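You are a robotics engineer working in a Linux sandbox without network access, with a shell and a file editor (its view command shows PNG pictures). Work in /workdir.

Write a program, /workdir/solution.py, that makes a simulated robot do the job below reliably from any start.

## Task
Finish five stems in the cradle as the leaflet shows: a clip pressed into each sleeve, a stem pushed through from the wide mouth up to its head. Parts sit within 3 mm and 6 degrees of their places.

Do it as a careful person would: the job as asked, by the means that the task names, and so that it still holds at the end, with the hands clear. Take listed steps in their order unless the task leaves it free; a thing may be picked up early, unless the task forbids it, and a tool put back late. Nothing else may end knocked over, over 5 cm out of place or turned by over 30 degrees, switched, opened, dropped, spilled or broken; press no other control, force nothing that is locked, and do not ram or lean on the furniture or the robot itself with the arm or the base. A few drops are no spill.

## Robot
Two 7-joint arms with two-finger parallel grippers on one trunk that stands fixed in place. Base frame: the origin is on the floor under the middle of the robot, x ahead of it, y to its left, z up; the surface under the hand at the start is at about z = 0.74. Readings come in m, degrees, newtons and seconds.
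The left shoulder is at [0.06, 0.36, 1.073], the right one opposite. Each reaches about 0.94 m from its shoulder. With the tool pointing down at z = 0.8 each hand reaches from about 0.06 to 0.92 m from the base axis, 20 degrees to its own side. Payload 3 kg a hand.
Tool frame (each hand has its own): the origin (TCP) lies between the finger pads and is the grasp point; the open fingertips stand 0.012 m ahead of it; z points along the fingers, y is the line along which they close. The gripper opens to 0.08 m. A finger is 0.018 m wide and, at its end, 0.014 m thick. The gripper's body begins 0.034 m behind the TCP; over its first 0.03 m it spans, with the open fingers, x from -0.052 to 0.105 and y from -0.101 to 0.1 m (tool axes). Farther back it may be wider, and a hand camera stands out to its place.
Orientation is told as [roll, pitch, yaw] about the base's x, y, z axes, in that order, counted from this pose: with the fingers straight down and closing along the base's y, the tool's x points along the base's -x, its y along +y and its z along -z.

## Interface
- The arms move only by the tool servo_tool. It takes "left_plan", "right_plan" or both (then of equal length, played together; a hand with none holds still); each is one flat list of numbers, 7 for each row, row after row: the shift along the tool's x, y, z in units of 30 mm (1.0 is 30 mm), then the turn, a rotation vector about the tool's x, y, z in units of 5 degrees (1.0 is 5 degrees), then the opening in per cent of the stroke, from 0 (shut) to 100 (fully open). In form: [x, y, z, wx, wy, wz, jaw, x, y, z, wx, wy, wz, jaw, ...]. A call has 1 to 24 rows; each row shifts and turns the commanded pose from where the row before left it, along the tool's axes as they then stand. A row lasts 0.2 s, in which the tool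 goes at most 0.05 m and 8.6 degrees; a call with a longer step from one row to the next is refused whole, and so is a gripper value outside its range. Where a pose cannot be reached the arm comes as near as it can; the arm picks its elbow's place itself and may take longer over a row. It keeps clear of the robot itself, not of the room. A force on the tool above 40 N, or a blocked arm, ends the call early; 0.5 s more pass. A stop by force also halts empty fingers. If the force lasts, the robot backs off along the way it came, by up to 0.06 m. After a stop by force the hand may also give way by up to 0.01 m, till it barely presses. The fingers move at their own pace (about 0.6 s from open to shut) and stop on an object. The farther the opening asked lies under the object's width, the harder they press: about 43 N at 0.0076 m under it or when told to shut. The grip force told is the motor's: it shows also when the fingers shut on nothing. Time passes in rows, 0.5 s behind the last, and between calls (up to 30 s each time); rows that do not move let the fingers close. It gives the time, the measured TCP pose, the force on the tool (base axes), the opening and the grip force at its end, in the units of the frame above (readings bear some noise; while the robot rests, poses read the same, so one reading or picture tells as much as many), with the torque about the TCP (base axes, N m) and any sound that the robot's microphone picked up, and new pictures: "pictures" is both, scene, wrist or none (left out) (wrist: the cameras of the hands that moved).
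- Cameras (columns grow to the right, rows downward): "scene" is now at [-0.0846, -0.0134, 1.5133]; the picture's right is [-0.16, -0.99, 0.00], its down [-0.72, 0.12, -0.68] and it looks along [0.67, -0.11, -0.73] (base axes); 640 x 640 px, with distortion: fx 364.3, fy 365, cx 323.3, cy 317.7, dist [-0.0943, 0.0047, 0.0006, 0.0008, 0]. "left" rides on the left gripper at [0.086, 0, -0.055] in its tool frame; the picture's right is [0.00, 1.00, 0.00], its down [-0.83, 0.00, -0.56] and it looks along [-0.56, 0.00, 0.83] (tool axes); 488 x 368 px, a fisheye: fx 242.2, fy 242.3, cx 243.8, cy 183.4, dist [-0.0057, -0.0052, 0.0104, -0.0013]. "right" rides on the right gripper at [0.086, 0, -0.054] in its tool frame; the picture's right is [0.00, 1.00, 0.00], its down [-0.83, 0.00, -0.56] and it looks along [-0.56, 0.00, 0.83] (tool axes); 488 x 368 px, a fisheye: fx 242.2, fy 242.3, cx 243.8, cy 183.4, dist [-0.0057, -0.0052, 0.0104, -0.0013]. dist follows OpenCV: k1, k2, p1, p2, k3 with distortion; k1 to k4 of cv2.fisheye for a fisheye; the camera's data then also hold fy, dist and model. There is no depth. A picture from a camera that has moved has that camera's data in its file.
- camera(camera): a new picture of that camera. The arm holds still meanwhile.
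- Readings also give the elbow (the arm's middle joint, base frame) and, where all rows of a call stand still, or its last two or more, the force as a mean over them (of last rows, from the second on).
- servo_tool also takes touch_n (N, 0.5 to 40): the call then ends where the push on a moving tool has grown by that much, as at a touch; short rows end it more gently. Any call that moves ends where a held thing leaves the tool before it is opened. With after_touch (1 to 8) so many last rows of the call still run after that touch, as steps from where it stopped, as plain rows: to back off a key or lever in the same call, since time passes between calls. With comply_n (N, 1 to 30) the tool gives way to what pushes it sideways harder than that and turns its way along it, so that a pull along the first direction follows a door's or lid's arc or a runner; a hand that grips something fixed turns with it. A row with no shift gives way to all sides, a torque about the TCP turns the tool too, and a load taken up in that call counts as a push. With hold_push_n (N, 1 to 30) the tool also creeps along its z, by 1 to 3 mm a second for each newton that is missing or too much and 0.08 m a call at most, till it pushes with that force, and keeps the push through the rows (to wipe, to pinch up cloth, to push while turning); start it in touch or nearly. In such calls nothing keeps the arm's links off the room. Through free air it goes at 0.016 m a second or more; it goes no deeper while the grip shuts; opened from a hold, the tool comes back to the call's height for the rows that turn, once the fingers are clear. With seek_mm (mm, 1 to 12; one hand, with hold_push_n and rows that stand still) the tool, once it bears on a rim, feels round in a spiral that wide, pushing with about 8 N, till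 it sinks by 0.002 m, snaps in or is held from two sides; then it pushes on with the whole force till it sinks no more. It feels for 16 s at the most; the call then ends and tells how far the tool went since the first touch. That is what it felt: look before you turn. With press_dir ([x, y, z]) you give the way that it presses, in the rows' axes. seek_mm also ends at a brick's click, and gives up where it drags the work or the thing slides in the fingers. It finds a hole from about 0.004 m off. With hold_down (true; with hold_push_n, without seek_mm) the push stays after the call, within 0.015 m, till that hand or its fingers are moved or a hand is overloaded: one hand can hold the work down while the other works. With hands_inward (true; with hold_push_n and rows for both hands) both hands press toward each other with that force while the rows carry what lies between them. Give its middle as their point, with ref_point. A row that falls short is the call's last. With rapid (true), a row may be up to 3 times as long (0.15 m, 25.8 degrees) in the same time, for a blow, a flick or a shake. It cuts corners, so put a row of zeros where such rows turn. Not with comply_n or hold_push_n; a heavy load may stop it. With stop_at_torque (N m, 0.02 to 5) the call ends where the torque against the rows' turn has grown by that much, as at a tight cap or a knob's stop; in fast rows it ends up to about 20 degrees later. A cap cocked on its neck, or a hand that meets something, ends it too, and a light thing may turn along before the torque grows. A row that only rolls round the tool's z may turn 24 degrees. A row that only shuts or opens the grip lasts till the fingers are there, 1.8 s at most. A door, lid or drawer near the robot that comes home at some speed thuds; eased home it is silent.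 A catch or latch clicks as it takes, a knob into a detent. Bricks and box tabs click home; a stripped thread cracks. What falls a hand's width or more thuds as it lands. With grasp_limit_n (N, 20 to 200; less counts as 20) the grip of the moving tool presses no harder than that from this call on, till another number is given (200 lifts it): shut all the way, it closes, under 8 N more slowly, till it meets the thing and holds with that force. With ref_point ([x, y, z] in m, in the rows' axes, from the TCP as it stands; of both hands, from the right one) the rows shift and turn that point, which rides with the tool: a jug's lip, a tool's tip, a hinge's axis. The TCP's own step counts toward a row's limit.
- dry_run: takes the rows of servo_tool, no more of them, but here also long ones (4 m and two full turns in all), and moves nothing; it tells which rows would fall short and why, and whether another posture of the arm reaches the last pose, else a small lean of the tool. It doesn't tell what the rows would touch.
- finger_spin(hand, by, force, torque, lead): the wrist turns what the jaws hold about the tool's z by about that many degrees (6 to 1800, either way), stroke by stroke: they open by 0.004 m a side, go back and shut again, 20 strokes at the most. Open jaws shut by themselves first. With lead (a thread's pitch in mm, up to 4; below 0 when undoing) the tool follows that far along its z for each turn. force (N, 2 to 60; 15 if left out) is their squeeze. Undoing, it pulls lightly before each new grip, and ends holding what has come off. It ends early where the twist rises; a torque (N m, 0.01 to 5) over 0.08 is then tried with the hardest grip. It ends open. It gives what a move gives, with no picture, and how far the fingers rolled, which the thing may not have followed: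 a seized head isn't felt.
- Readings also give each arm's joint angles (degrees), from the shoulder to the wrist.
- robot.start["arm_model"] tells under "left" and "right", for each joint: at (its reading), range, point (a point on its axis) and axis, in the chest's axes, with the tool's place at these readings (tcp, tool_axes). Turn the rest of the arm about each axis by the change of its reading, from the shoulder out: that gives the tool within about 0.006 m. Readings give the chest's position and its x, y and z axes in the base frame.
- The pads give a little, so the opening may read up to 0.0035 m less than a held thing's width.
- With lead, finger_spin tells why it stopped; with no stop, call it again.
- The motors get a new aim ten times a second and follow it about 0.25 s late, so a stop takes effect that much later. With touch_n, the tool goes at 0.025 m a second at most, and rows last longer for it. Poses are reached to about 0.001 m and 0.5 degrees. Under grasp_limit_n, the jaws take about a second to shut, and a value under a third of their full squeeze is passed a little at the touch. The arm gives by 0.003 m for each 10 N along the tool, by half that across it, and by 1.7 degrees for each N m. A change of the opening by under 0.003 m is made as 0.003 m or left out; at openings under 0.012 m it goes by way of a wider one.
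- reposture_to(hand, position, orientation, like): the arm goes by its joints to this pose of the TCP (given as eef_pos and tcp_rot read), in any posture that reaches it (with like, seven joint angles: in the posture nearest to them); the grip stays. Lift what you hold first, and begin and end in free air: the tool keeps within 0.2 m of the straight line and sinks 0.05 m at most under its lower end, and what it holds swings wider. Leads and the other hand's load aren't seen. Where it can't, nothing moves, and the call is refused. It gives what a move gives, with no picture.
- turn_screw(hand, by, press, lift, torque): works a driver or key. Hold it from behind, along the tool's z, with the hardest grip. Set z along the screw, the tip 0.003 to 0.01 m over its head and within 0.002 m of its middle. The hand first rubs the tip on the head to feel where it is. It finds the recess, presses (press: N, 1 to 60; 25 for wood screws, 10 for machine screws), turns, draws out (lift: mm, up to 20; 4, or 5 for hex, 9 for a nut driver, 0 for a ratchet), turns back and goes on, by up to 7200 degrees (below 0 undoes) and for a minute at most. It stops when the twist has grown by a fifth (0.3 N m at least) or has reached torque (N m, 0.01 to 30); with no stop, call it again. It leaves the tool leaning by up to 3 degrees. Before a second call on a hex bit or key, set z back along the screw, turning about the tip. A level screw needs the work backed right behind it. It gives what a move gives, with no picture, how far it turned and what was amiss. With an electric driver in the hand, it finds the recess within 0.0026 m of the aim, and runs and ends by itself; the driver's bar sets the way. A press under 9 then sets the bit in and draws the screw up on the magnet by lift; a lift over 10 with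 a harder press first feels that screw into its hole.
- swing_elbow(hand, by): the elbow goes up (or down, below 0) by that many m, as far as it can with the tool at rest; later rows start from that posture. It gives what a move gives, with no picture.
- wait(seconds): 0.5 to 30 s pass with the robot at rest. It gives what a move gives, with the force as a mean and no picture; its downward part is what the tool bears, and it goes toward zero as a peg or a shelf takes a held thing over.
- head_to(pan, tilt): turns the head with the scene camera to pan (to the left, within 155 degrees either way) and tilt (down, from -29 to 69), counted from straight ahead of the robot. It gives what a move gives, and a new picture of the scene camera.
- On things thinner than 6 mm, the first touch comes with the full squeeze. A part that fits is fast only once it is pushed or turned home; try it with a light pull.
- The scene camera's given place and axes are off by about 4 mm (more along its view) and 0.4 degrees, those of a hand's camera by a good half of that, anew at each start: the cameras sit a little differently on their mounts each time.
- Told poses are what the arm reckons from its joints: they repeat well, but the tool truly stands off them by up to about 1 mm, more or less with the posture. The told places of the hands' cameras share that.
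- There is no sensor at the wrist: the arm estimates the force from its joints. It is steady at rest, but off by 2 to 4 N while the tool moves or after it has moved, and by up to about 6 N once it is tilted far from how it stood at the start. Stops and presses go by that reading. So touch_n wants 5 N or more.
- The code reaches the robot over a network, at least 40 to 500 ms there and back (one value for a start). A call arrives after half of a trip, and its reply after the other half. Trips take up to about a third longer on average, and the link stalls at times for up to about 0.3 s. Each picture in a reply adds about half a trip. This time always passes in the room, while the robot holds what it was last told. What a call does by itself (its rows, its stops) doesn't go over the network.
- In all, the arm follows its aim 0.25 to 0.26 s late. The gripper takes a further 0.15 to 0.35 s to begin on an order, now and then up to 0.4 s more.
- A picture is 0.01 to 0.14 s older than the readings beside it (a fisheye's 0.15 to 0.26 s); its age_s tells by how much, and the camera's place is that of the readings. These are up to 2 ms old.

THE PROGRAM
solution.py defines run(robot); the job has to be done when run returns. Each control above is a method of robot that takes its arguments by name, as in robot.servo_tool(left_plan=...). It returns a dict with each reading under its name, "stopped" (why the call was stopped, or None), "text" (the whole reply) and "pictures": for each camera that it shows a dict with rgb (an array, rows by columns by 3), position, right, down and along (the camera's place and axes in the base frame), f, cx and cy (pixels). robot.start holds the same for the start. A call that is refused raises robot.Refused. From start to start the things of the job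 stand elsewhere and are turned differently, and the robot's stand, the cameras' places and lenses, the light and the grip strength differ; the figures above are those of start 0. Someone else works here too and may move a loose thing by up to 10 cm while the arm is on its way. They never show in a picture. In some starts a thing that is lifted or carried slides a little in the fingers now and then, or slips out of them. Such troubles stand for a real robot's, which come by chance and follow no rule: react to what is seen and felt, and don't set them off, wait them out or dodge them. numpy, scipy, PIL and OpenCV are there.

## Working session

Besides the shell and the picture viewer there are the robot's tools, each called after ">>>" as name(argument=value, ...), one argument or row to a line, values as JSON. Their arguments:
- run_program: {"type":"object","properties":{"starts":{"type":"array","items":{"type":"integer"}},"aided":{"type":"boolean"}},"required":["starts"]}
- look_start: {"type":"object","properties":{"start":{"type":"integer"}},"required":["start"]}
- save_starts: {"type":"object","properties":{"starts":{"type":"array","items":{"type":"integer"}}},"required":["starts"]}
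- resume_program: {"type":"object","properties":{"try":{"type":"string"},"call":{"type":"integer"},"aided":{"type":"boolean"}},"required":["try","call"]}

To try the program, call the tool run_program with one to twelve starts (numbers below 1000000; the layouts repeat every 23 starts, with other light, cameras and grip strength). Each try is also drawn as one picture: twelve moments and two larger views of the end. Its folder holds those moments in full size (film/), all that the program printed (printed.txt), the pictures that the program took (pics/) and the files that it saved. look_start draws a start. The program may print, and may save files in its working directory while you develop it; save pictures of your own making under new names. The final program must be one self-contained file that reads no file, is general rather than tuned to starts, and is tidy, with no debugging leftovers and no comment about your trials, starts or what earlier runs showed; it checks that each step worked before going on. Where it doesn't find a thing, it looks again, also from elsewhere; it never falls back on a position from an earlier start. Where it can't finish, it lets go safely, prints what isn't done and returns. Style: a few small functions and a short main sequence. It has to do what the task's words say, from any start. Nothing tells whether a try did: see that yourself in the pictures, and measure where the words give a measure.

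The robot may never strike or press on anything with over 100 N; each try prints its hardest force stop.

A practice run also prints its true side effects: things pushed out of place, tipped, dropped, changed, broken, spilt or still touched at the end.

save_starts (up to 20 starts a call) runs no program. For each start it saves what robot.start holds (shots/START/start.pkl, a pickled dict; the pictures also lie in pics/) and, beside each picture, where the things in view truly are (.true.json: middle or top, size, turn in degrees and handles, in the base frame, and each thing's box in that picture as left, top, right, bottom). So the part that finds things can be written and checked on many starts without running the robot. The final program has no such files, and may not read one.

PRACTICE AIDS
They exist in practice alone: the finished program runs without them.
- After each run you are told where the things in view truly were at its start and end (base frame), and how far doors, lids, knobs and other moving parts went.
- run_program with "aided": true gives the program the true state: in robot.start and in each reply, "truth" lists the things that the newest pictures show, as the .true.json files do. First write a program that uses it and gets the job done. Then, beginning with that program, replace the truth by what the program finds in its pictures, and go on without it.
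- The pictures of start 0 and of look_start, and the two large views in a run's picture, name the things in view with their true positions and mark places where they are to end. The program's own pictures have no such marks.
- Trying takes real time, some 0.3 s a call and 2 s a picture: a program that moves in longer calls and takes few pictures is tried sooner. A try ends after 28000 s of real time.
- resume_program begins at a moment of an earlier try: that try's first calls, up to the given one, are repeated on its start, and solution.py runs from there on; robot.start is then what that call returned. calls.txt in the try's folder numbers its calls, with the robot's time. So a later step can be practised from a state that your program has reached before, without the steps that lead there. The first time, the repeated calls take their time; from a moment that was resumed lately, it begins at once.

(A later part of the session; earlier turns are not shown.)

```bash
cd /workdir && cat src/c_find.py
```

```text
# ---------------------------------------------------------------- finding things

def level(xs, ys, z):
    return np.stack(np.broadcast_arrays(xs[:, None], ys[None, :], z), axis=-1).astype(float)


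def from_above(view, image, places):
    """The image's values at these places, and which of them the camera sees steeply enough."""
    pixels = view.project(places)
    steep = apart(places, view.place) < 1.3 * (view.place[2] - places[..., 2])
    return sample(image, pixels), (sample(view.free, pixels) > 0) & steep


def around(view, z):
    return level(*[np.arange(middle - 240, middle + 240, 2.0) for middle in view.place[:2]], z)


def shifted(image, by):
    return cv2.warpAffine(image, np.float32([[1, 0, -by[1]], [0, 1, -by[0]]]), image.shape[::-1],
                          borderMode=cv2.BORDER_REPLICATE)


def peaks(strength, valid, spacing, least):
    found = np.argwhere((strength == maximum_filter(strength, spacing)) & (strength > least) & valid)
    return sorted(map(tuple, found), key=lambda cell: -strength[cell])


def dark_lines(image, length, flank, step):
    """For each cell: how much darker than both its flanks a line through it is, and its direction."""
    yaws, answers = np.arange(0, 180, step), []
    for yaw in yaws:
        kernel = np.zeros((length + 1, length + 1), np.uint8)
        ends = [(8 * length * (1 + side * heading(yaw)[1::-1])).astype(int).tolist() for side in (1, -1)]
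        cv2.line(kernel, *ends, 255, 1, cv2.LINE_AA, 4)
        line = cv2.filter2D(image, -1, kernel / kernel.sum())
        answers.append(np.minimum(*[shifted(line, heading(yaw + side) * flank) for side in (90, -90)]) - line)
    return np.max(answers, axis=0), yaws[np.argmax(answers, axis=0)]


def dark_spots(image, radius):
    """For each cell: how much darker it is than most of a ring round it."""
    ring = np.sort([shifted(image, heading(yaw) * radius) for yaw in np.arange(0, 360, 22.5)], axis=0)
    return ring[2] - image


def share_of_views(views, warmth):
    """The cells of the table's map that most views show to be cooler in colour than this."""
    cool, seen = 0, 0
    for view in views:
        image, valid = from_above(view, view.warmth, level(MAP_X, MAP_Y, TABLE + 4))
        cool, seen = cool + (valid & (image < warmth)), seen + valid
    return cv2.morphologyEx(np.uint8(cool > 0.4 * seen), cv2.MORPH_CLOSE, np.ones((7, 7)))


def spot_cradle(views):
    """The cradle's rough place, from the broad blue strip between its seats and its rest bar."""
    blue = cv2.morphologyEx(share_of_views(views, -0.2), cv2.MORPH_OPEN, np.ones((25, 25)))
    for contour in cv2.findContours(blue, cv2.RETR_EXTERNAL, cv2.CHAIN_APPROX_NONE)[0]:
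        (column, row), sides, angle = cv2.minAreaRect(contour)
        if 200 < max(sides) < 260 and 48 < min(sides) < 120:
            strip = Thing('cradle', np.array([MAP_X[0] + row, MAP_Y[0] + column, TABLE]), (45 - angle) % 90 - 45)
            return replace(strip, p=strip.at([0, -np.mean(STRIP), 0]))
    return None


def fit_cradle(view, cradle):
    """Fits the edges of the blue strip; the camera has to be above the strip."""
    for reach in ([10, 12, 3], [2, 2, 1]):
        strip = cradle.at(grid((-116, 116), STRIP, [8]))
        cradle = view.slide(view.warmth, cradle, *view.outline([strip], 3.0), reach)
    return cradle


def block_shift(view, cradle):
    """How far along the seats this picture shows their block to be from where the cradle is thought to stand."""
    points, normals = view.outline([cradle.at(grid((-113, 113), (-37.6, 38.9), [27]))], 1.0)
    x, y, _ = cradle.local(points).T
    near, across = (abs(x - cradle.local(view.place)[0]) < 80) & (abs(x) < 112), heading(cradle.yaw + 90)
    image = np.abs(view.warmth - 0.1) - 0.7 * view.colour.min(axis=2)
    (shift, _), score = view.align(image, points[near], normals[near], [across, np.outer(np.sign(y[near]), across)], [4, 1])
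    return across * shift * (score > 0.15)


def fit_stem(view, stem, reach, sleeve=None):
    """Fits a stem's outline, save what a sleeve hides; the head's edges are taken closer together, so that they count."""
    points, normals = view.outline([stem.at(solid) for solid in SHAPES['stem']], 0.7)
    keep = (stem.local(points)[:, 0] < 27) | (np.arange(len(points)) % 6 == 0)
    if sleeve:
        keep &= np.abs(sleeve.local(points)[:, 0] - 2) > 38
    return view.slide(view.unlike_stem, stem, points[keep], normals[keep], reach)


def paler(view, stem):
    """Whether what was fitted is of a stem's pale yellow, which the wooden rails of the rest are not."""
    red, green, _ = np.median(sample(view.colour, view.project(stem.at(level(np.arange(30, 150, 4), np.array([-12, 0, 12]), 0)))), axis=0).T
    return (green - red)[1] - (green - red)[::2].min() > 0.14


def fit_tip(view, shaft):
    """The white tip that is hinged to the end of a shaft."""
    hinge, tips = Thing('tip', shaft.at([63, 0, 0]), shaft.yaw), []
    for bend in range(-84, 85, 12):
        solids = [replace(hinge, yaw=hinge.yaw + bend).at(solid) for solid in SHAPES['tip']]
        tip = view.slide(view.warmth - view.colour[..., 2], hinge, *view.outline(solids, 1.0), [12, 0, 8])
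        tips.append(replace(tip, yaw=tip.yaw + bend))
    return max(tips, key=score_of)


def find_stems(view, least=0.57):
    """The stems that lie on the table or on their rest; a stem's origin is the back of its head."""
    places = around(view, REST_HEIGHT)
    dim, valid = from_above(view, blur(view.unlike_stem, 1.0), places)
    yellow = np.abs(from_above(view, blur(view.warmth, 1.0), places)[0] - 0.42) < 0.28
    strength, yaws = dark_lines(np.where(valid, dim, np.median(dim)), 70, 4, 2.5)
    stems = []
    for cell in peaks(strength, valid & yellow, 9, 0.35):
        if not any(covers(stem, places[cell]) for stem in stems):
            line = view.fit(Thing('shaft', places[cell], yaws[cell]), [0, 3, 3], view.unlike_stem)
            ways = [Thing('stem', line.at([-105 * side, 0, 0]), line.yaw + 90 - 90 * side) for side in (1, -1)]
            stem = fit_stem(view, max((fit_stem(view, way, [70, 0, 0]) for way in ways), key=score_of), [3, 2, 1])
            if stem.score > least and view.shows(stem.at(grid((-5, 20, 60), [0], [0]))).all() and paler(view, stem):
                stems.append(stem)
    return stems


def roll_of(view, stem):
    """By how many eighths of a turn a stem is rolled to its left, from where the dark slot in its head shows."""
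    facing = round((90 - bearing(stem.local(view.place)[1:])) / 45)
    contrasts = {facing + 2: 0.15}
    for eighths in (facing - 1, facing, facing + 1):
        face = level(np.arange(1, 10), np.array([-3.75, -1, 0, 1, 3.75]), 3.5) @ turn('x', -45 * eighths).T
        dark = sample(view.unlike_stem, view.project(stem.at(face))).mean(axis=0)
        contrasts[eighths] = dark[1:-1].mean() - max(dark[0], dark[-1])
    return max(contrasts, key=contrasts.get) % 4


def find_bar(view):
    """The white bar that may lie among the parts."""
    places = around(view, TABLE + 4)
    image, valid = from_above(view, view.warmth, places)
    strength, yaws = dark_lines(blur(image, 3.0), 80, 13, 6)
    bars = [view.fit(Thing('bar', places[cell] * [1, 1, 0] + TABLE * UP, yaws[cell]), [14, 6, 4], view.warmth)
            for cell in peaks(strength, valid & (np.abs(image - 0.1) < 0.3), 31, 0.25)]
    return [bar for bar in bars if bar.score > 0.3 and view.shows(bar.at(grid((-80, 80), [0], [0]))).all()]


def read_clip(view, seen, yaw):
    """Fits a clip in a close picture. Face up, it shows a dark recess away from its roller's end."""
    flat, upright = [max((view.fit(Thing(kind, seen.p + rise * UP, yaw + spin), [2, 2, 15]) for spin in range(-75, 90, 30)),
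                         key=score_of) for kind, rise in (('clip', 0), ('clip on its side', 1.3))]
    behind, ahead, rails = [np.median(sample(view.light, view.project(flat.at(grid(xs, ys, [2]))))) for xs, ys in (
        ((-3, -2.5, -2, -1.5), (-1.2, 0, 1.2)), ((1.5, 2, 2.5, 3), (-1.2, 0, 1.2)), (range(-3, 4), (-2.9, 2.9)))]
    if abs(np.median(sample(view.warmth, view.project(flat.at(grid(range(-4, 5), (-2, 0, 2), [2]))))) - 0.1) > 0.27:
        return replace(flat, score=0)
    if min(rails - min(ahead, behind), abs(ahead - behind)) > 0.15:
        return flat if behind < ahead else replace(flat, yaw=wrap(flat.yaw + 180))
    return max(replace(flat, kind='clip face down'), upright, key=score_of)


def covers(part, p):
    corners = np.vstack(SHAPES[part.kind])[:, :2]
    return ((corners.min(axis=0) - 5 < part.local(p)[:2]) & (part.local(p)[:2] < corners.max(axis=0) + 5)).all()


def score_of(thing):
    return thing.score


def cell_of(points):
    return (np.clip(points[..., 0] - MAP_X[0] + 0.5, 0, len(MAP_X) - 1).astype(int),
            np.clip(points[..., 1] - MAP_Y[0] + 0.5, 0, len(MAP_Y) - 1).astype(int))


def paint(heights, corners):
    """Raises a height map to the top of a convex solid."""
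    hull = cv2.convexHull(np.int32(cell_of(corners)[::-1]).T.copy())
    mask = cv2.fillConvexPoly(np.zeros(heights.shape, np.uint8), hull, 1)
    heights[mask > 0] = np.maximum(heights[mask > 0], corners[:, 2].max())


class Bench:
    """What is known of the table: the cradle and its stations, the leaflet behind it and the loose things."""

    def __init__(self):
        self.cradle, self.stations, self.things = None, [], []
        self.fixed = np.full((len(MAP_X), len(MAP_Y)), TABLE, np.float32)
        self.leaflet = self.fixed + np.float32(60 + 1.75 * np.maximum(MAP_X - 900, 0))[:, None]
        self.in_the_way = self.fixed.copy()

    def furnish(self, cradle, views):
        """Maps the cradle, the rest under the stems, and the leaflet."""
        self.cradle, stems = cradle, self.loose('stem')
        self.stations = [Station(Thing('sleeve', cradle.at([x, 0, SEAT_HEIGHT - TABLE]), cradle.yaw + 90)) for x in (90, 45, 0, -45, -90)]
        for xs, ys, top in CRADLE_BLOCKS:
            paint(self.fixed, cradle.at(grid(xs, ys, [top])))
        if stems:
            middle = Thing('rest', np.median([stem.p for stem in stems], axis=0), np.median([stem.yaw for stem in stems]))
            paint(self.fixed, middle.at(grid((55, 175), (-95, 95), [-3])))
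        self.in_the_way = maximum_filter(np.where(self.fixed > TABLE + 8, self.fixed + 10, 0), 3)
        pale = share_of_views(views, 0.36) * (maximum_filter(self.fixed, 15) == TABLE)
        pale[MAP_X < cradle.p[0] + 90] = 0
        behind = np.maximum.accumulate(cv2.morphologyEx(pale, cv2.MORPH_OPEN, np.ones((31, 61))), axis=0)
        behind[MAP_X > cradle.p[0] + 200] = 1
        self.leaflet = np.float32(TABLE + 1.75 * np.cumsum(maximum_filter(behind, (9, 21)), axis=0))

    def seated(self):
        return [part for station in self.stations for part in station.parts()]

    def seat_in(self, view, station):
        """A station's seat, where this picture shows it."""
        return replace(station.seat, p=station.seat.p + block_shift(view, self.cradle))

    def sleeve_in(self, view, station, play):
        """The sleeve that the picture shows lying the right way round between the lips of a seat, if any."""
        seat = self.seat_in(view, station)
        sleeve, reversed_ = [view.fit(replace(seat, yaw=seat.yaw + flip), [6, 5, 6]) for flip in (0, 180)]
        off = np.abs(np.r_[seat.local(sleeve.p)[:2], wrap(sleeve.yaw - seat.yaw)])
        return sleeve if sleeve.score > max(0.4, reversed_.score) and (off < [play, 3, 4]).all() else None

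    def floor(self, points):
        return self.fixed[cell_of(points)]

    def open_to(self, view, points):
        """Which points are on the table, and not hidden by the cradle or what is seated in it."""
        rays = [points + (view.place - points) * rise / (view.place[2] - points[..., 2:]) for rise in (0, 10, 20, 30)]
        x, y = np.moveaxis(self.cradle.local(points)[..., :2], -1, 0)
        return (np.all([self.in_the_way[cell_of(ray)] < ray[..., 2] for ray in rays], axis=0)
                & (self.leaflet[cell_of(points)] == TABLE) & (x > -247) & (y > -420) & (y < 480))

    def resting(self, view, kind, p, yaw):
        """The part that is seen in the direction of p, lying on the table or on the cradle's plate."""
        z = min(self.floor(p), TABLE + 8) - SHAPES[kind][0][:, 2].min() if p[2] < SEAT_HEIGHT else p[2]
        return Thing(kind, view.place + (p - view.place) * (view.place[2] - z) / (view.place[2] - p[2]), yaw)

    def darkness(self, view, z):
        """The picture laid out on the table's level or the seats': places, their light and tint, and which count."""
        places = around(view, z)
        image, valid = from_above(view, blur(view.unblack, 1.0), places)
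        tint = 1.5 * np.maximum(np.abs(from_above(view, blur(view.warmth, 1.0), places)[0] - 0.1) - 0.2, 0)
        there = self.open_to(view, places) if z < SEAT_HEIGHT else self.floor(places) > TABLE + 28
        return places, image, tint, minimum_filter(valid, 5) & there

    def dark_parts(self, view):
        """The loose sleeves and clips that a picture from above shows."""
        seated, found = self.seated(), []
        for z in (SEAT_HEIGHT, TABLE + 5):
            places, image, tint, valid = self.darkness(view, z)
            strength, yaws = dark_lines(blur(image, 1.5), 30, 9, 10)
            for cell in peaks(strength - tint, valid, 15, 0.7):
                if not any(covers(other, places[cell]) for other in seated):
                    rough = view.fit(self.resting(view, 'sleeve', places[cell], yaws[cell]), [14, 5, 10])
                    sleeve = max((view.fit(replace(rough, yaw=rough.yaw + flip), [3, 2, 4]) for flip in (0, 180)), key=score_of)
                    if sleeve.score > 0.45 and not any(covers(other, sleeve.p) for other in found):
                        found.append(sleeve)
        strength = dark_spots(blur(image, 0.7), 5.5) - tint
        for cell in peaks(strength, valid, 7, 0.55):
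            clip = replace(self.resting(view, 'clip', places[cell], 0), score=strength[cell] / 2.5)
            if not any(covers(other, clip.p) for other in found):
                found.append(clip)
        return found

    def stems(self, view, least=0.57):
        """The loose stems that a picture from above shows."""
        return [stem for stem in find_stems(view, least)
                if (np.abs(self.cradle.local(stem.at([100, 0, 0]))[:2] - [0, 75]) > [130, 95]).any()]

    def loose(self, kind):
        return [thing for thing in self.things if thing.kind.startswith(kind)]

    def note(self, sightings):
        """Each sighting takes the place of what was thought to lie there."""
        for new in sorted(sightings, key=score_of):
            middle = new.at(np.vstack(SHAPES[new.kind]).mean(axis=0))
            self.things = [old for old in self.things if old.kind[:4] != new.kind[:4] or not covers(old, middle)] + [new]
        self.things = [thing for thing in self.things if thing.kind != 'clip'
                       or not any(covers(sleeve, thing.p) for sleeve in self.loose('sleeve'))]

    def heights(self, without=None):
        """The height of everything that a hand could run into."""
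        heights = np.maximum(self.fixed, self.leaflet)
        for thing in self.things + self.seated():
            for solid in SHAPES[thing.kind] * (thing is not without):
                paint(heights, thing.at(solid))
        return heights

    def free_spots(self, part):
        """Places on the table with room to set this part down and take it again."""
        spots = grid(np.arange(570, 780, 20), self.cradle.p[1] + np.arange(-120, 390, 20), [TABLE])
        room = distance_transform_edt(self.heights(part) == TABLE)[cell_of(spots)]
        spots, room = spots[room > 22 + SHAPES[part.kind][0].max()], room[room > 22 + SHAPES[part.kind][0].max()]
        effort = apart(spots, [600, 100, 0]) - 4 * np.minimum(room, 60)
        return spots[np.argsort(effort)] - SHAPES[part.kind][0][:, 2].min() * UP
```

```bash
cd /workdir && cat src/d_arms.py src/e_plan.py
```

```text
# ---------------------------------------------------------------- the arms

class Hand:
    """One arm. Rows are relative, so the commanded pose (aim, angles) is kept here."""

    def __init__(self, robot, name):
        self.robot, self.name = robot, name
        self.side = 1 if name == 'left' else -1
        self.shoulder = 1000 * np.add(robot.start['chest position'], robot.start['arm_model'][name]['point'][0])
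        self.snaps = 0
        self.read(robot.start)
        self.sync()
        self.jaw = self.gap
        place, axes = camera_pose(robot.start['pictures'][name])
        self.camera_place, self.camera_axes = self.axes.T @ (place - self.p), axes @ self.axes

    def read(self, reply):
        self.p = np.array(reply[self.name + '_eef_pos']) * 1000
        self.axes = turn('xyz', reply[self.name + '_tcp_rot']) @ FINGERS_DOWN
        self.gap = reply[self.name + '_finger_gap'] * 1000
        self.swivel, self.twist = reply[self.name + '_joint angles'][2::4]
        self.snaps += reply['text'].count('snap')

    def sync(self):
        self.aim, self.angles = self.p, angles_of(self.axes, bearing(self.p - self.shoulder) + self.side * self.twist)

    def reach(self, p, angles):
        """How a pose strains the arm (infinitely, if it is too far or the wrist cannot turn so), and the yaw as the wrist counts it."""
        along = attitude(angles)[..., 2]
        to_wrist = p - 207 * along - self.shoulder
        span = np.hypot((to_wrist * along).sum(axis=-1), np.linalg.norm(np.cross(to_wrist, along), axis=-1) - 88)
        twist = wrap(self.side * (bearing(to_wrist) - np.asarray(angles)[..., 0]) - 45) + 45
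        possible = (span > 330) & (span < 714.5) & (np.abs(twist - 45) < 140)
        return np.where(possible, (np.maximum(span - 706, 0) / 6) ** 2, np.inf), bearing(to_wrist) - self.side * twist

    def rows(self, way, step, swing):
        """Servo rows through a list of (place, angles), from the commanded pose on."""
        rows, p, angles = [], self.aim, self.angles
        for goal, goal_angles in way:
            count = int(np.ceil(max(np.linalg.norm(goal - p) / step, np.linalg.norm(goal_angles - angles) / swing, 1)))
            for next_p, next_angles in zip(np.linspace(p, goal, count + 1)[1:], np.linspace(angles, goal_angles, count + 1)[1:]):
                axes = attitude(angles)
                spin = Rotation.from_matrix(axes.T @ attitude(next_angles)).as_rotvec(degrees=True)
                rows.append(np.r_[axes.T @ (next_p - p) / 30, spin / 5, np.clip(self.jaw / 0.8, 0, 100)])
                p, angles = next_p, next_angles
        return rows

    def follow(self, way, jaw=None, step=45, swing=8, rest=0, **options):
        """Moves through the poses; False if the move was stopped."""
        self.jaw = self.jaw if jaw is None else jaw
        rows = self.rows(way + way[-1:] * rest, step, swing)
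        for first in range(0, len(rows), 24):
            reply = self.robot.servo_tool(**{self.name + '_plan': np.ravel(rows[first:first + 24]).tolist()}, **options)
            self.read(reply)
            if reply['stopped'] or 'out of reach' in reply['text']:
                self.sync()
                return False
        self.aim, self.angles = way[-1]
        return True

    def go(self, p, angles=None, **options):
        return self.follow([(p, self.angles if angles is None else angles)], **options)

    def rise(self, by, **options):
        return self.go(self.aim + by * UP, **options)

    def grip(self, jaw, **options):
        return self.go(self.aim, jaw=jaw, **options)

    def settle(self, p, within):
        """Moves to p nearby, and corrects the aim till the hand is measured to stand there."""
        if np.linalg.norm(p - self.p) > 2:
            self.go(p, rest=1)
        for _ in range(4):
            if np.abs(p - self.p).max() < within or not self.go(self.aim + 0.7 * (p - self.p), rest=1):
                break

    def lower(self, p):
        """Lowers the hand to p; False if it touched something on the way."""
        self.settle(np.r_[p[:2], self.p[2]], 0.9)
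        for height in (p[2] + 9, p[2]):
            if not any(self.p[2] < height + 1 or self.rise(height - self.p[2], touch_n=6) for _ in range(2)):
                return self.p[2] < p[2] + 2
            self.settle(np.r_[p[:2], min(height, self.p[2] + 2)], 0.7)
        return True

    def press(self):
        """Presses down with a growing force till something snaps, and eases off again."""
        start, aim, snaps = self.p, self.aim, self.snaps
        down = 0.15 * heading(bearing(self.shoulder - start)) - UP
        for depth in (5, 3, 3, 3, 3):
            if self.snaps == snaps:
                self.go(self.aim + depth * down + (start - self.p) * [0.6, 0.6, 0], step=1.7)
        self.go(aim, step=5, rest=1)
        return self.snaps > snaps

    def wound_up(self):
        return abs(self.swivel) > 55 and not self.holds()

    def unwind(self):
        """Brings the elbow back on top; the hand has to be in free air."""
        like = [-self.side * bearing(self.p - self.shoulder), 0, 0, 120, 0, 60, self.twist]
        orientation = Rotation.from_matrix(self.axes @ FINGERS_DOWN).as_euler('xyz', degrees=True)
        with contextlib.suppress(self.robot.Refused):
            self.read(self.robot.reposture_to(hand=self.name, position=list(self.p / 1000), orientation=list(orientation), like=like))
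        self.sync()

    def let_go(self):
        self.grip(min(self.gap + 13, 80))
        self.rise(20, step=10)

    def holds(self):
        return self.jaw == 0 and self.gap > 3

    def look(self):
        self.go(self.aim, rest=1)
        return View(self.robot.camera(camera=self.name)['pictures'][self.name], self, self.p)


# ---------------------------------------------------------------- planning

def hand_model():
    """Points on the underside of the shut hand, and how far each moves with the opening."""
    across = np.linspace(-1, 1, 15)
    fingers = np.vstack([grid(xs, across * outer, [z]) for xs, outer, z in (
        ((-8.7, 0, 8.7), 14, 12), ((-8.7, 8.7), 14, 4), ((-8.7, 8.7), 15, -6), ((-8.7, 8.7), 28, -20))])
    body = np.vstack([grid((-21, 0, 21), np.linspace(-100, 100, 23), [-33.5]), grid((-32, 32), across * 100, [-70]),
                      grid((-52, -36), (-16, 0, 16), (-39, -77)), grid((74, 90, 107), (-20, -7, 7, 20), (-46, -79)),
                      grid((-50, 50), (-30, 0, 30), (-105, -200))])
    spread = np.r_[np.resize(across / 2, len(fingers)), np.zeros(len(body))]
    return np.vstack([fingers, body]), np.outer(spread, [0, 1, 0])


HAND_POINTS, HAND_SPREAD = hand_model()


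def hand_points(p, angles, opening):
    return p[..., None, :] + (HAND_POINTS + np.multiply.outer(opening, HAND_SPREAD)) @ np.swapaxes(attitude(angles), -1, -2)


def grasp_table(middle, angles, opening, cost, lies=0, square=False, depth=None):
    """Hand poses in a part's frame, with `middle` at a depth between the pads, or else at their lowest edge.

    `lies` is the hand's yaw to the part once the jaws have turned it; a square grasp holds it by its ends.
    """
    if depth is None:
        between = np.array([0, 0, 12]) + np.outer(np.sign(angles[:, 1]), [-8.7, 0, 0])
        middle = middle + np.outer(np.abs(np.sin(np.radians(angles[:, 2]))) * (opening / 2 + 14), UP)
    else:
        between = np.outer(depth, [0, 0, 1])
    table = np.recarray(len(angles), [('tcp', float, 3), ('angles', float, 3), ('opening', float), ('cost', float),
                                      ('lies', float), ('square', bool)])
    table.tcp = middle - np.einsum('nij,nj->ni', attitude(angles), between)
    table.angles, table.opening, table.cost, table.lies, table.square = angles, opening, cost, lies, square
    return table


def patch_shift(lean, depth):
    """A leaning pad touches a part in a triangle: how far behind that its lowest corner is."""
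    return np.sign(lean) * np.minimum(0.67 * depth / np.tan(np.radians(2 * np.abs(lean) + 1e-6)), 2 + depth / 2.2)


def sleeve_grasps():
    """By the ends, or across the barrel; an askew sleeve turns between the jaws."""
    leans = (0, 15, 25, 35, 45, -15)
    yaw, lean, x, z = grid((90, -90), leans, (0, -3, 3), (-3, 1.5)).T
    middle = heading(yaw) * patch_shift(lean, 8 - z)[:, None] + np.c_[x, 0 * x, z]
    ends = grasp_table(middle, np.c_[yaw, lean, 0 * yaw], 80.0, abs(lean - 27) / 20 + abs(x) / 2 + (z + 3) / 3,
                       yaw, (lean > 20) & (x == 0))
    lies, askew, lean, x = grid((0, 180), range(-45, 46, 15), leans, (-21, 26)).T
    middle = heading(lies + askew) * patch_shift(lean, 7)[:, None] + np.c_[x, 0 * x, 0 * x - 4.5]
    sides = grasp_table(middle, np.c_[lies + askew, lean, 0 * lean], 28 + 0.7 * abs(askew),
                        2 + abs(askew) / 15 + abs(lean - 20) / 20, lies)
    return np.concatenate([ends, sides]).view(np.recarray)


def clip_grasps(kind):
    """Besides the square grasps: askew ones, ones by an edge, and ones in which a finger sweeps the clip along."""
    length, _, height = 2 * SHAPES[kind][0].max(axis=0)
    yaw, lean, roll, aside, sweep = grid(range(-180, 180, 15), (0, 10, 20, 25, 30, 35, 45, -15), (0, -4, 4),
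                                         range(-2, 3), (0, -3, 3, -16, 16, -28, 28)).T
    lies = np.round(yaw / 90) * 90
    square = (abs(yaw) == 90) & (lean >= 20) & (roll == 0) & (aside == 0) & (sweep == 0)
    cost = abs(yaw - lies) / 20 + abs(sweep) / 8 + abs(aside) / 2 + abs(roll) / 2 + abs(lean - 22) / 30
    depth = height - np.where(square, 2.3, 1.0)
    shift = patch_shift(lean, depth) + aside * np.where(lean == 0, 4.2, 2)
    middle = heading(yaw) * shift[:, None] + heading(yaw + 90) * sweep[:, None] + np.outer(height / 2 - depth, UP)
    opening = length + 7 + abs(yaw - lies) / 20 + 2 * np.maximum(abs(sweep) - 1, 0)
    return grasp_table(middle, np.c_[yaw, lean, roll], opening, cost, lies, square)[(roll == 0) | (abs(sweep) < 4)]


def presses():
    """Poses of the shut hand in which its lowest point is at the origin."""
    yaw, lean, roll, along = grid(range(-180, 180, 15), (0, 10, 20, 30, 40, 50, -15), range(-16, 17, 8), (-1, 0, 1)).T
    middle = heading(yaw + 90) * (14 * np.sign(roll) + 10 * along)[:, None]
    cost = abs(roll) / 6 + abs(along) + abs(lean) / 20
    return grasp_table(middle, np.c_[yaw, lean, roll], 0.0, cost)[(roll == 0) | (along == 0)]


def tip_grasps(kind, lean, shift):
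    """A clip that is taken by its ends at one lean and let go at the other falls on its next face."""
    yaw = np.array([90.0] if 'side' in kind else [90.0, -90.0])
    middle = heading(yaw) * shift + (0.6 + SHAPES[kind][0][:, 2].min()) * UP
    return grasp_table(middle, np.c_[yaw, 0 * yaw + lean, 0 * yaw], 19.0, 0, yaw)


def head_grasps(rolled):
    """Grasps of a stem's head. Rolled towards the robot, the arm reaches farther."""
    lean, roll, depth = grid((-26, -20, -14, -7, 0), range(0, -19, -2), (6.5, 8, 9.5)).T
    cost = abs(roll) / 8 + abs(lean + 17) / 20 + abs(depth - 7) / 3
    return grasp_table(np.array([1.5, 0, 0]), np.c_[0 * lean, lean, roll * rolled], 17.0, cost, depth=depth)


def carrying_grasps():
    """Upright grasps of a stem, by choice of its head."""
    along, yaw, depth = grid((6, 45, 65, 85, 105, 125, 145), (0, 180), (9.5, 11)).T
    cost = (along > 6) * (2.5 + abs(along - 85) / 30) + yaw / 90 + (depth - 9.5)
    return grasp_table(np.outer(along, [1, 0, 0]), np.c_[yaw, 0 * yaw, 0 * yaw], np.where(along > 6, 12.0, 18.0), cost, depth=depth)


def combs():
    """Poses of the open hand astride a stem's shaft, just behind the tip's hinge."""
    yaw, lean = grid((0, 180), range(-20, 41, 10)).T
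    return grasp_table(np.array([180, 0, 0]), np.c_[yaw, lean, 0 * yaw], 26.0, abs(lean) / 20, depth=5 + 0 * yaw)


def pushes():
    """Poses of the shut hand in which a fingertip's corner stands behind a stem's head, beside the cord."""
    yaw, lean = grid((90, 100, 110), (25, 35, 40, 45, 50)).T
    table = grasp_table(np.array([0, 1.5, 0]), np.c_[yaw, lean, 0 * yaw], 0.0, abs(lean - 40) / 15 + (yaw - 90) / 20, depth=12 + 0 * yaw)
    table.tcp -= attitude(table.angles) @ [8.7, -14, 0]
    return table


GRASPS = {kind: clip_grasps(kind) if 'clip' in kind else sleeve_grasps() for kind in SHAPES if kind[:4] in ('clip', 'slee')}
PRESSES, PUSHES, COMBS = presses(), pushes(), combs()
STEM_CARRIES, STEM_GRASPS, STEM_HOLDS = carrying_grasps(), head_grasps(False), head_grasps(True)


def pose_on(part, grasp):
    return part.at(grasp.tcp), grasp.angles + [part.yaw, 0, 0]


@dataclass(eq=False)
class Move:
    """A way to bring a part to a goal: the hand, its grasp, and its poses at both ends."""
    cost: float
    hand: Hand
    grasp: np.record
    part: Thing
    goal: Thing
    start: tuple
    end: tuple

    def carried(self, point):
        """Where a point on the part's x axis is now, if the part has not slid since the jaws centred it."""
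        in_tool = (self.part.at(point) - self.start[0]) @ attitude(self.start[1]) * [1, 0, 1]
        return self.hand.p + self.hand.axes @ in_tool


def cost_of(move):
    return move.cost


class Room:
    """The free space above the table. After failures, doubt makes the choice among grasps vary."""

    def __init__(self, heights, doubt=0):
        self.doubt = doubt
        margins = (1, 2, 4, 7, 12)
        grown = [maximum_filter(heights, 2 * margin + 1) for margin in margins]
        self.maps = [tops + (margin - 1) / 2 * (tops > TABLE + 20) for tops, margin in zip(grown, margins)]

    def leeway(self, points):
        """How many of the five ever wider margins round each set of points are free."""
        cells = cell_of(points)
        return sum((heights[cells] < points[..., 2]).all(axis=-1) for heights in self.maps)

    def cost(self, hand, p, angles, opening):
        """What the hand risks in each of the poses: infinite if it is blocked or out of reach."""
        cost = hand.reach(p, angles)[0]
        near = np.flatnonzero(cost < np.inf)
        for some in np.array_split(near, len(near) // 1000 + 1) * (len(near) > 0):
            leeway = self.leeway(hand_points(p[some], angles[some], np.broadcast_to(opening, len(p))[some]))
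            cost[some] += np.array([np.inf, 6, 3, 1.2, 0.4, 0])[leeway]
        return cost

    def cheapest(self, hands, part, *stages):
        """The best move of a part. Each stage is a table of grasps and the place where the hand takes them up."""
        moves = []
        for hand in hands:
            cost = stages[0][0].cost + self.doubt * np.random.random(len(stages[0][0]))
            for grasps, place in stages:
                left = np.isfinite(cost)
                if left.any():
                    cost[left] += self.cost(hand, *pose_on(place, grasps[left]), grasps.opening[left])
            best = cost.argmin()
            start, end = [pose_on(place, grasps[best]) for grasps, place in (stages[0], stages[-1])]
            moves.append(Move(cost[best], hand, stages[0][0][best], part, stages[-1][1], start, end))
        return min(moves, key=cost_of)

    def straight(self, hands, part, goals):
        """The best move that finishes with a part: to a goal, the first ones rather, or else over on its next face."""
        if part.kind not in ('sleeve', 'clip'):
            move = self.cheapest(hands, part, (tip_grasps(part.kind, -22, -7), part), (tip_grasps(part.kind, 47, 6), part))
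            return replace(move, goal=replace(part, kind='clip on its side', yaw=move.end[1][0] - 90))
        square, shut = [GRASPS[part.kind][GRASPS[part.kind].square] for _ in range(2)]
        shut.opening = 0
        moves = [self.cheapest(hands, part, (square, part), (shut, replace(goal, p=goal.p + 5 * UP))) for goal in goals]
        moves = [replace(move, goal=goal, end=pose_on(goal, move.grasp)) for move, goal in zip(moves, goals)]
        return min(moves, key=lambda move: move.cost + goals.index(move.goal))

    def aside(self, hands, part, goals, spots):
        """The best move to a free spot from which the part can go straight on."""
        pick = self.cheapest(hands[:1], part, (GRASPS[part.kind], part))
        moves = []
        for spot, yaw in itertools.product(spots if pick.cost < np.inf else [], range(0, 360, 30)):
            p, angles = pose_on(Thing(part.kind, spot, yaw + pick.grasp.lies - pick.grasp.angles[0]), pick.grasp)
            risk = self.cost(pick.hand, p[None], angles[None], pick.grasp.opening)[0]
            if risk < 2:
                goal = Thing(part.kind, spot, yaw)
                onward = min(self.straight(hands, goal, goals).cost, 6)
                moves.append(replace(pick, cost=pick.cost + risk + onward, goal=goal, end=(p, angles)))
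        return min(moves, key=cost_of, default=replace(pick, cost=np.inf))

    def drag(self, hands, part):
        """The best way to slide a clip under a fingertip to where it can be gripped."""
        top, plain = SHAPES[part.kind][0][:, 2].max() * UP, GRASPS[part.kind][GRASPS[part.kind].cost < 1.5]
        moves = []
        for length, way in grid((20, 35, 50, 75, 100), range(0, 360, 15)):
            path = part.p + np.outer(np.linspace(0, length, 13), heading(way))
            floor = self.maps[1][cell_of(path)]
            goal = replace(part, p=np.r_[path[-1, :2], floor[-1]] + top)
            if floor[2:].max() < part.p[2]:
                onward = self.cheapest(hands, goal, (plain, goal)).cost + length / 30 + (part.p[2] - goal.p[2]) / 4
                if onward < min([9] + [move.cost for move in moves]):
                    move = self.cheapest(hands, part, *[(PRESSES, replace(part, p=p + top)) for p in path[::4]])
                    moves.append(replace(move, cost=move.cost + onward, goal=goal))
        return moves
```

```bash
cd /workdir && cat src/f_job.py src/g_steps.py
```

```text
# ---------------------------------------------------------------- moving about

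CRUISE = TABLE + 62


class Unfinished(Exception):
    """A step of the job cannot be done."""


class Mishap(Exception):
    """A part was lost on the way, or would not go in."""


class Rig:
    """Both hands and the bench that they work on."""

    def __init__(self, robot):
        self.left, self.right = self.hands = [Hand(robot, 'left'), Hand(robot, 'right')]
        self.bench = Bench()

    def other(self, hand):
        return self.left if hand is self.right else self.right

    def room(self, hand):
        """The free space for a hand. The other one is in its way only while it holds something."""
        heights, other = self.bench.heights(), self.other(hand)
        if other.holds():
            paint(heights, np.vstack(hand_points(other.p + grid((-50, 50), (-50, 50), [0]), other.angles, 40)))
        return Room(heights)

    def glide(self, hand, p, angles, **options):
        """Takes the hand up, over everything on the table and clear of the leaflet, to a pose at or above p."""
        room, way = self.room(hand), []
        if np.linalg.norm(hand.aim - hand.p) > 2.5:
            hand.sync()
        angles = np.r_[hand.reach(p, angles)[1], angles[1:]]
        count = int(max(np.linalg.norm(p - hand.aim) / 38, np.linalg.norm(angles - hand.angles) / 7.8)) + 2
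        for index, pose in enumerate(np.linspace(np.r_[hand.aim, hand.angles], np.r_[p, angles], count)):
            q, turned = pose[:3], pose[3:]
            q[2] += max(CRUISE - hand_points(q, turned, hand.jaw)[:, 2].min(), 0)
            inward = q + np.outer(np.arange(0, 200, 4) * (0 < index < count - 1), heading(bearing(hand.shoulder - q)))
            way.append((inward[np.argmax(room.cost(hand, inward, np.tile(turned, (50, 1)), 80) < 1.1)], turned))
        return hand.follow(way[:1] + way, rest=1, **options)

    def park(self, hand):
        p = np.array([480.0, 540 * hand.side, 1020])
        if apart(hand.aim, p) > 50:
            twist = np.clip(hand.side * (bearing(p - hand.shoulder) - hand.angles[0]), -80, 170)
            self.glide(hand, p, np.array([bearing(p - hand.shoulder) - hand.side * twist, 0, 0]))
        if hand.wound_up() and apart(hand.p, p) < 50:
            hand.unwind()

    def travel(self, hand, p, angles, **options):
        if not self.other(hand).holds():
            self.park(self.other(hand))
        if hand.wound_up():
            self.park(hand)
        return self.glide(hand, p, angles, **options)

    def carry(self, hand, p, angles):
        if not self.travel(hand, p, angles) or not hand.holds():
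            raise Mishap

    def look_at(self, p, offsets, hands=None):
        """A picture of p, with the camera at one of the offsets from it: by choice, as far off as the first."""
        yaw, lean, index = grid(range(-180, 180, 15), range(0, 51, 10), range(len(offsets))).T
        angles, offsets = np.c_[yaw, lean, 0 * yaw], offsets[index.astype(int)]
        axes, distance = attitude(angles), np.linalg.norm(offsets, axis=1)
        askew = np.degrees(np.arccos(np.clip((axes @ [0.31, 0, -0.95] * offsets).sum(axis=1) / distance, -1, 1)))
        options = []
        for hand in hands or self.hands:
            poses = p + offsets - axes @ hand.camera_place
            cost = (abs(distance - distance[0]) / 15 + np.where(askew < 24, askew / 25, np.inf)
                    + abs(hand.reach(poses, angles)[1] - hand.angles[0]) / 120 + apart(hand.aim, p) / 300)
            cost[askew < 24] += 2 * self.room(hand).cost(hand, poses[askew < 24], angles[askew < 24], 80)
            options.append((cost.min(), hand, poses[cost.argmin()], angles[cost.argmin()]))
        for cost, hand, pose, angles in sorted(options, key=lambda option: option[0]):
            if cost < np.inf and self.travel(hand, pose, angles, jaw=80):
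                if pose[2] < hand.aim[2]:
                    hand.go(pose, touch_n=8)
                return hand.look()
        return None

    def look_down(self, p, heights, hands=None):
        return self.look_at(p, np.outer(heights, UP), hands)

    def sweep(self, shift, height):
        """Pictures of the whole work area."""
        stops = [(self.right, 625, -270), (self.right, 830, -270), (self.right, 830, -70), (self.right, 625, -70),
                 (self.left, 625, 390), (self.left, 830, 390), (self.left, 830, 170), (self.left, 625, 170)]
        views = [self.look_down(np.array([x, y, TABLE]) + shift, [height, height + 40], [hand]) for hand, x, y in stops]
        return [view for view in views if view]

    def note_all(self, views):
        self.bench.note([thing for view in views
                         for thing in self.bench.dark_parts(view) + self.bench.stems(view) + find_bar(view)])

    def survey(self):
        """Calibrates the hand cameras, and finds the cradle and the parts."""
        views = self.sweep(np.zeros(3), 230)
        for hand in self.hands:
            hand.camera_place += np.median([camera_offset(view)[0] for view in views if view.hand is hand], axis=0)
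        views = [View(view.picture, view.hand, view.tcp) for view in views]
        cradle = spot_cradle(views) or spot_cradle(views + self.sweep(np.array([-40, 90, 0]), 280))
        if not cradle:
            raise Unfinished('the cradle was not found')
        view = self.look_down(cradle.at([0, np.mean(STRIP), 0]), [190, 230])
        self.bench.note([stem for view in views for stem in find_stems(view)])
        self.bench.furnish(fit_cradle(view, cradle), views)
        self.note_all(views + [view])


# ---------------------------------------------------------------- sleeves and clips

def inspect(rig, part, hands=None):
    """Looks closely at a part. Gives it as it lies now (None if it is gone) and the hand that saw it."""
    bench, kind = rig.bench, part.kind.split()[0]
    for _ in range(3):
        view = rig.look_down(part.p, [80, 95, 110, 130, 160, 200] if kind == 'clip' else [160, 190, 230], hands)
        bench.things = [thing for thing in bench.things if thing is not part]
        near = [seen for seen in (bench.dark_parts(view) if view else []) if seen.kind == kind and apart(seen.p, part.p) < 45]
        if not near:
            break
        seen = min(near, key=lambda seen: apart(seen.p, part.p) - 30 * seen.score)
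        moved = apart(seen.p, part.p)
        part = read_clip(view, seen, part.yaw) if kind == 'clip' else seen
        if part.score < 0.3:
            break
        bench.note([part])
        if moved < 12:
            return part, view.hand
    rig.note_all(filter(None, [rig.look_down(part.p, [230, 270])]))
    return None, None


def plan(rig, part, goals, hands, doubt):
    """The next move for a part: straight on if that is safe enough, else to a better place."""
    heights = rig.bench.heights(part)
    if on_block(part):
        heights[heights == POSTS] -= 8
    room = Room(heights, doubt)
    move = room.straight(hands, part, goals)
    if move.cost < 4:
        return move
    spots = rig.bench.free_spots(part)[:60:6]
    moves = [room.aside(sorted(rig.hands, key=lambda other: other is not hand), part, goals, spots) for hand in hands]
    move = min(moves + [replace(move, cost=move.cost + 2)], key=cost_of)
    if part.kind != 'sleeve' and move.cost > 9 - doubt:
        return min([replace(move, cost=move.cost + 3 + doubt)] + room.drag(hands, part), key=cost_of)
    return move


def take(rig, move):
    """Grips the part and lifts it; True if the jaws hold it."""
    hand, (p, angles) = move.hand, move.start
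    if not rig.travel(hand, p, angles, jaw=move.grasp.opening) or not hand.lower(p):
        return False
    hand.grip(0, grasp_limit_n=30)
    move.start = hand.p, angles_of(hand.axes, angles[0])
    move.end[0][2] += hand.p[2] - p[2]
    hand.rise(25, step=10)
    if hand.holds():
        rig.bench.things.remove(move.part)
    return hand.holds()


def drag(rig, move):
    """Slides the part under the shut fingers' tip."""
    hand, (p, angles) = move.hand, move.start
    if rig.travel(hand, p, angles, jaw=0) and hand.lower(p):
        hand.rise(-3, step=1.5)
        hand.go(hand.aim + move.end[0] - p, step=4, rest=1)
        rig.bench.things.remove(move.part)
        rig.bench.note([move.goal])
    hand.rise(20, step=10)


def set_down(rig, move):
    rig.carry(move.hand, *move.end)
    move.hand.lower(move.end[0])
    move.hand.let_go()
    rig.bench.note([move.goal])


def fetch(rig, kind, goals):
    """Gets a part into a hand that can set it in one of the goals, moving it about first if need be."""
    bench, doubt, part = rig.bench, 0, None
    for attempt in range(20):
        if not bench.loose(kind):
            rig.note_all(rig.sweep(np.array([45, 100, 0]) * (-1) ** attempt, 190))
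            continue
        part, seer = inspect(rig, part if part in bench.things else max(bench.loose(kind), key=lambda part: part.score + on_block(part)))
        move = part and plan(rig, part, goals, rig.hands, doubt)
        if part and move.hand is not seer and move.cost < np.inf:
            part, seer = inspect(rig, part, [move.hand])
            move = part and plan(rig, part, goals, [seer], doubt)
        if not part:
            continue
        if move.cost < np.inf and move.grasp.opening == 0:
            drag(rig, move)
        elif move.cost == np.inf or not take(rig, move):
            doubt, part.score = doubt + 1, part.score / 2
        elif move.goal in goals:
            return move
        else:
            set_down(rig, move)
        part = move.goal
    raise Unfinished(f'no {kind} could be taken')


def in_hand(view, move):
    """The held part as the picture shows it; the jaws have centred it, so it can only be off to their side."""
    held = replace(move.goal, p=move.goal.p + view.tcp - move.end[0])
    return view.fit(held, [0, 5, 0])


def seat_sleeve(rig, stations):
    """Sets a sleeve in one of these stations. Till it is seen to lie between the lips, the jaws centre it anew."""
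    seats = [station.seat for station in stations]
    move = fetch(rig, 'sleeve', seats)
    hand, station = move.hand, stations[seats.index(move.goal)]
    rig.carry(hand, *move.end)
    view = hand.look()
    p = hand.p + rig.bench.seat_in(view, station).p - in_hand(view, move).p
    for play in (1.2, 1.4, 2):
        if hand.lower(p) and not hand.holds():
            hand.grip(0)
        hand.let_go()
        station.sleeve = rig.bench.sleeve_in(hand.look(), station, play)
        if station.sleeve:
            return
        hand.grip(80)
    raise Mishap


def press_clip(rig, stations):
    """Presses a clip into the sleeve of one of these stations, till it is heard to snap in."""
    pockets = [pocket_of(station.sleeve) for station in stations]
    move = fetch(rig, 'clip', pockets)
    hand, (p, angles), station = move.hand, move.end, stations[pockets.index(move.goal)]
    rig.carry(hand, p + heading(angles[0]) * (22 - 29 * np.tan(np.radians(53 - angles[1]))), angles)
    view = hand.look()
    pocket, held = pocket_of(view.fit(station.sleeve, [3, 3, 2])), in_hand(view, move)
    for target in pocket.at([(0, 0, 0), (0, -1, 0), (0, 1, 0), (1.3, 0, 0), (-1.3, 0, 0)]):
        hand.settle(view.tcp + target - held.p + 3 * UP, 0.45)
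        hand.rise(-3, step=1.5)
        station.clip = hand.press()
        if station.clip:
            return hand.let_go()
        hand.rise(3)
    raise Mishap


def lay_down(rig, hand):
    """Lays the sleeve or clip that a hand holds on a free spot of the table."""
    spots = rig.bench.free_spots(Thing('sleeve' if hand.gap > 13 else 'clip', hand.p, 0)) + 16 * UP
    costs = rig.room(hand).cost(hand, spots, np.tile(hand.angles, (len(spots), 1)), 80)
    spot = spots[np.argmin(costs + np.arange(len(spots)) / 50)]
    if rig.travel(hand, spot, hand.angles):
        hand.lower(spot - 12 * UP)
    hand.let_go()


def check_sleeves(rig):
    """Looks over the cradle. A sleeve that a second, closer look does not show to lie properly counts as loose again."""
    bench = rig.bench
    overview = rig.look_down(bench.stations[2].seat.p, [160, 190, 230])
    for station in bench.stations:
        if station.sleeve and not station.stem:
            seen = overview and bench.sleeve_in(overview, station, 2.4)
            if not seen and (close := rig.look_down(station.seat.p, [130, 160, 200])):
                station.sleeve = bench.sleeve_in(close, station, 2.4)
                rig.note_all([close])
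    rig.note_all(filter(None, [overview]))


def recover(rig):
    """Lays down what a hand still holds, and looks round for what was laid down, lost or pushed aside."""
    hand = min(rig.hands, key=lambda hand: hand.p[2])
    if hand.holds():
        lay_down(rig, hand)
    rig.note_all(filter(None, [rig.look_down(np.r_[hand.p[:2], TABLE], [190, 230, 270])]))
    check_sleeves(rig)
```

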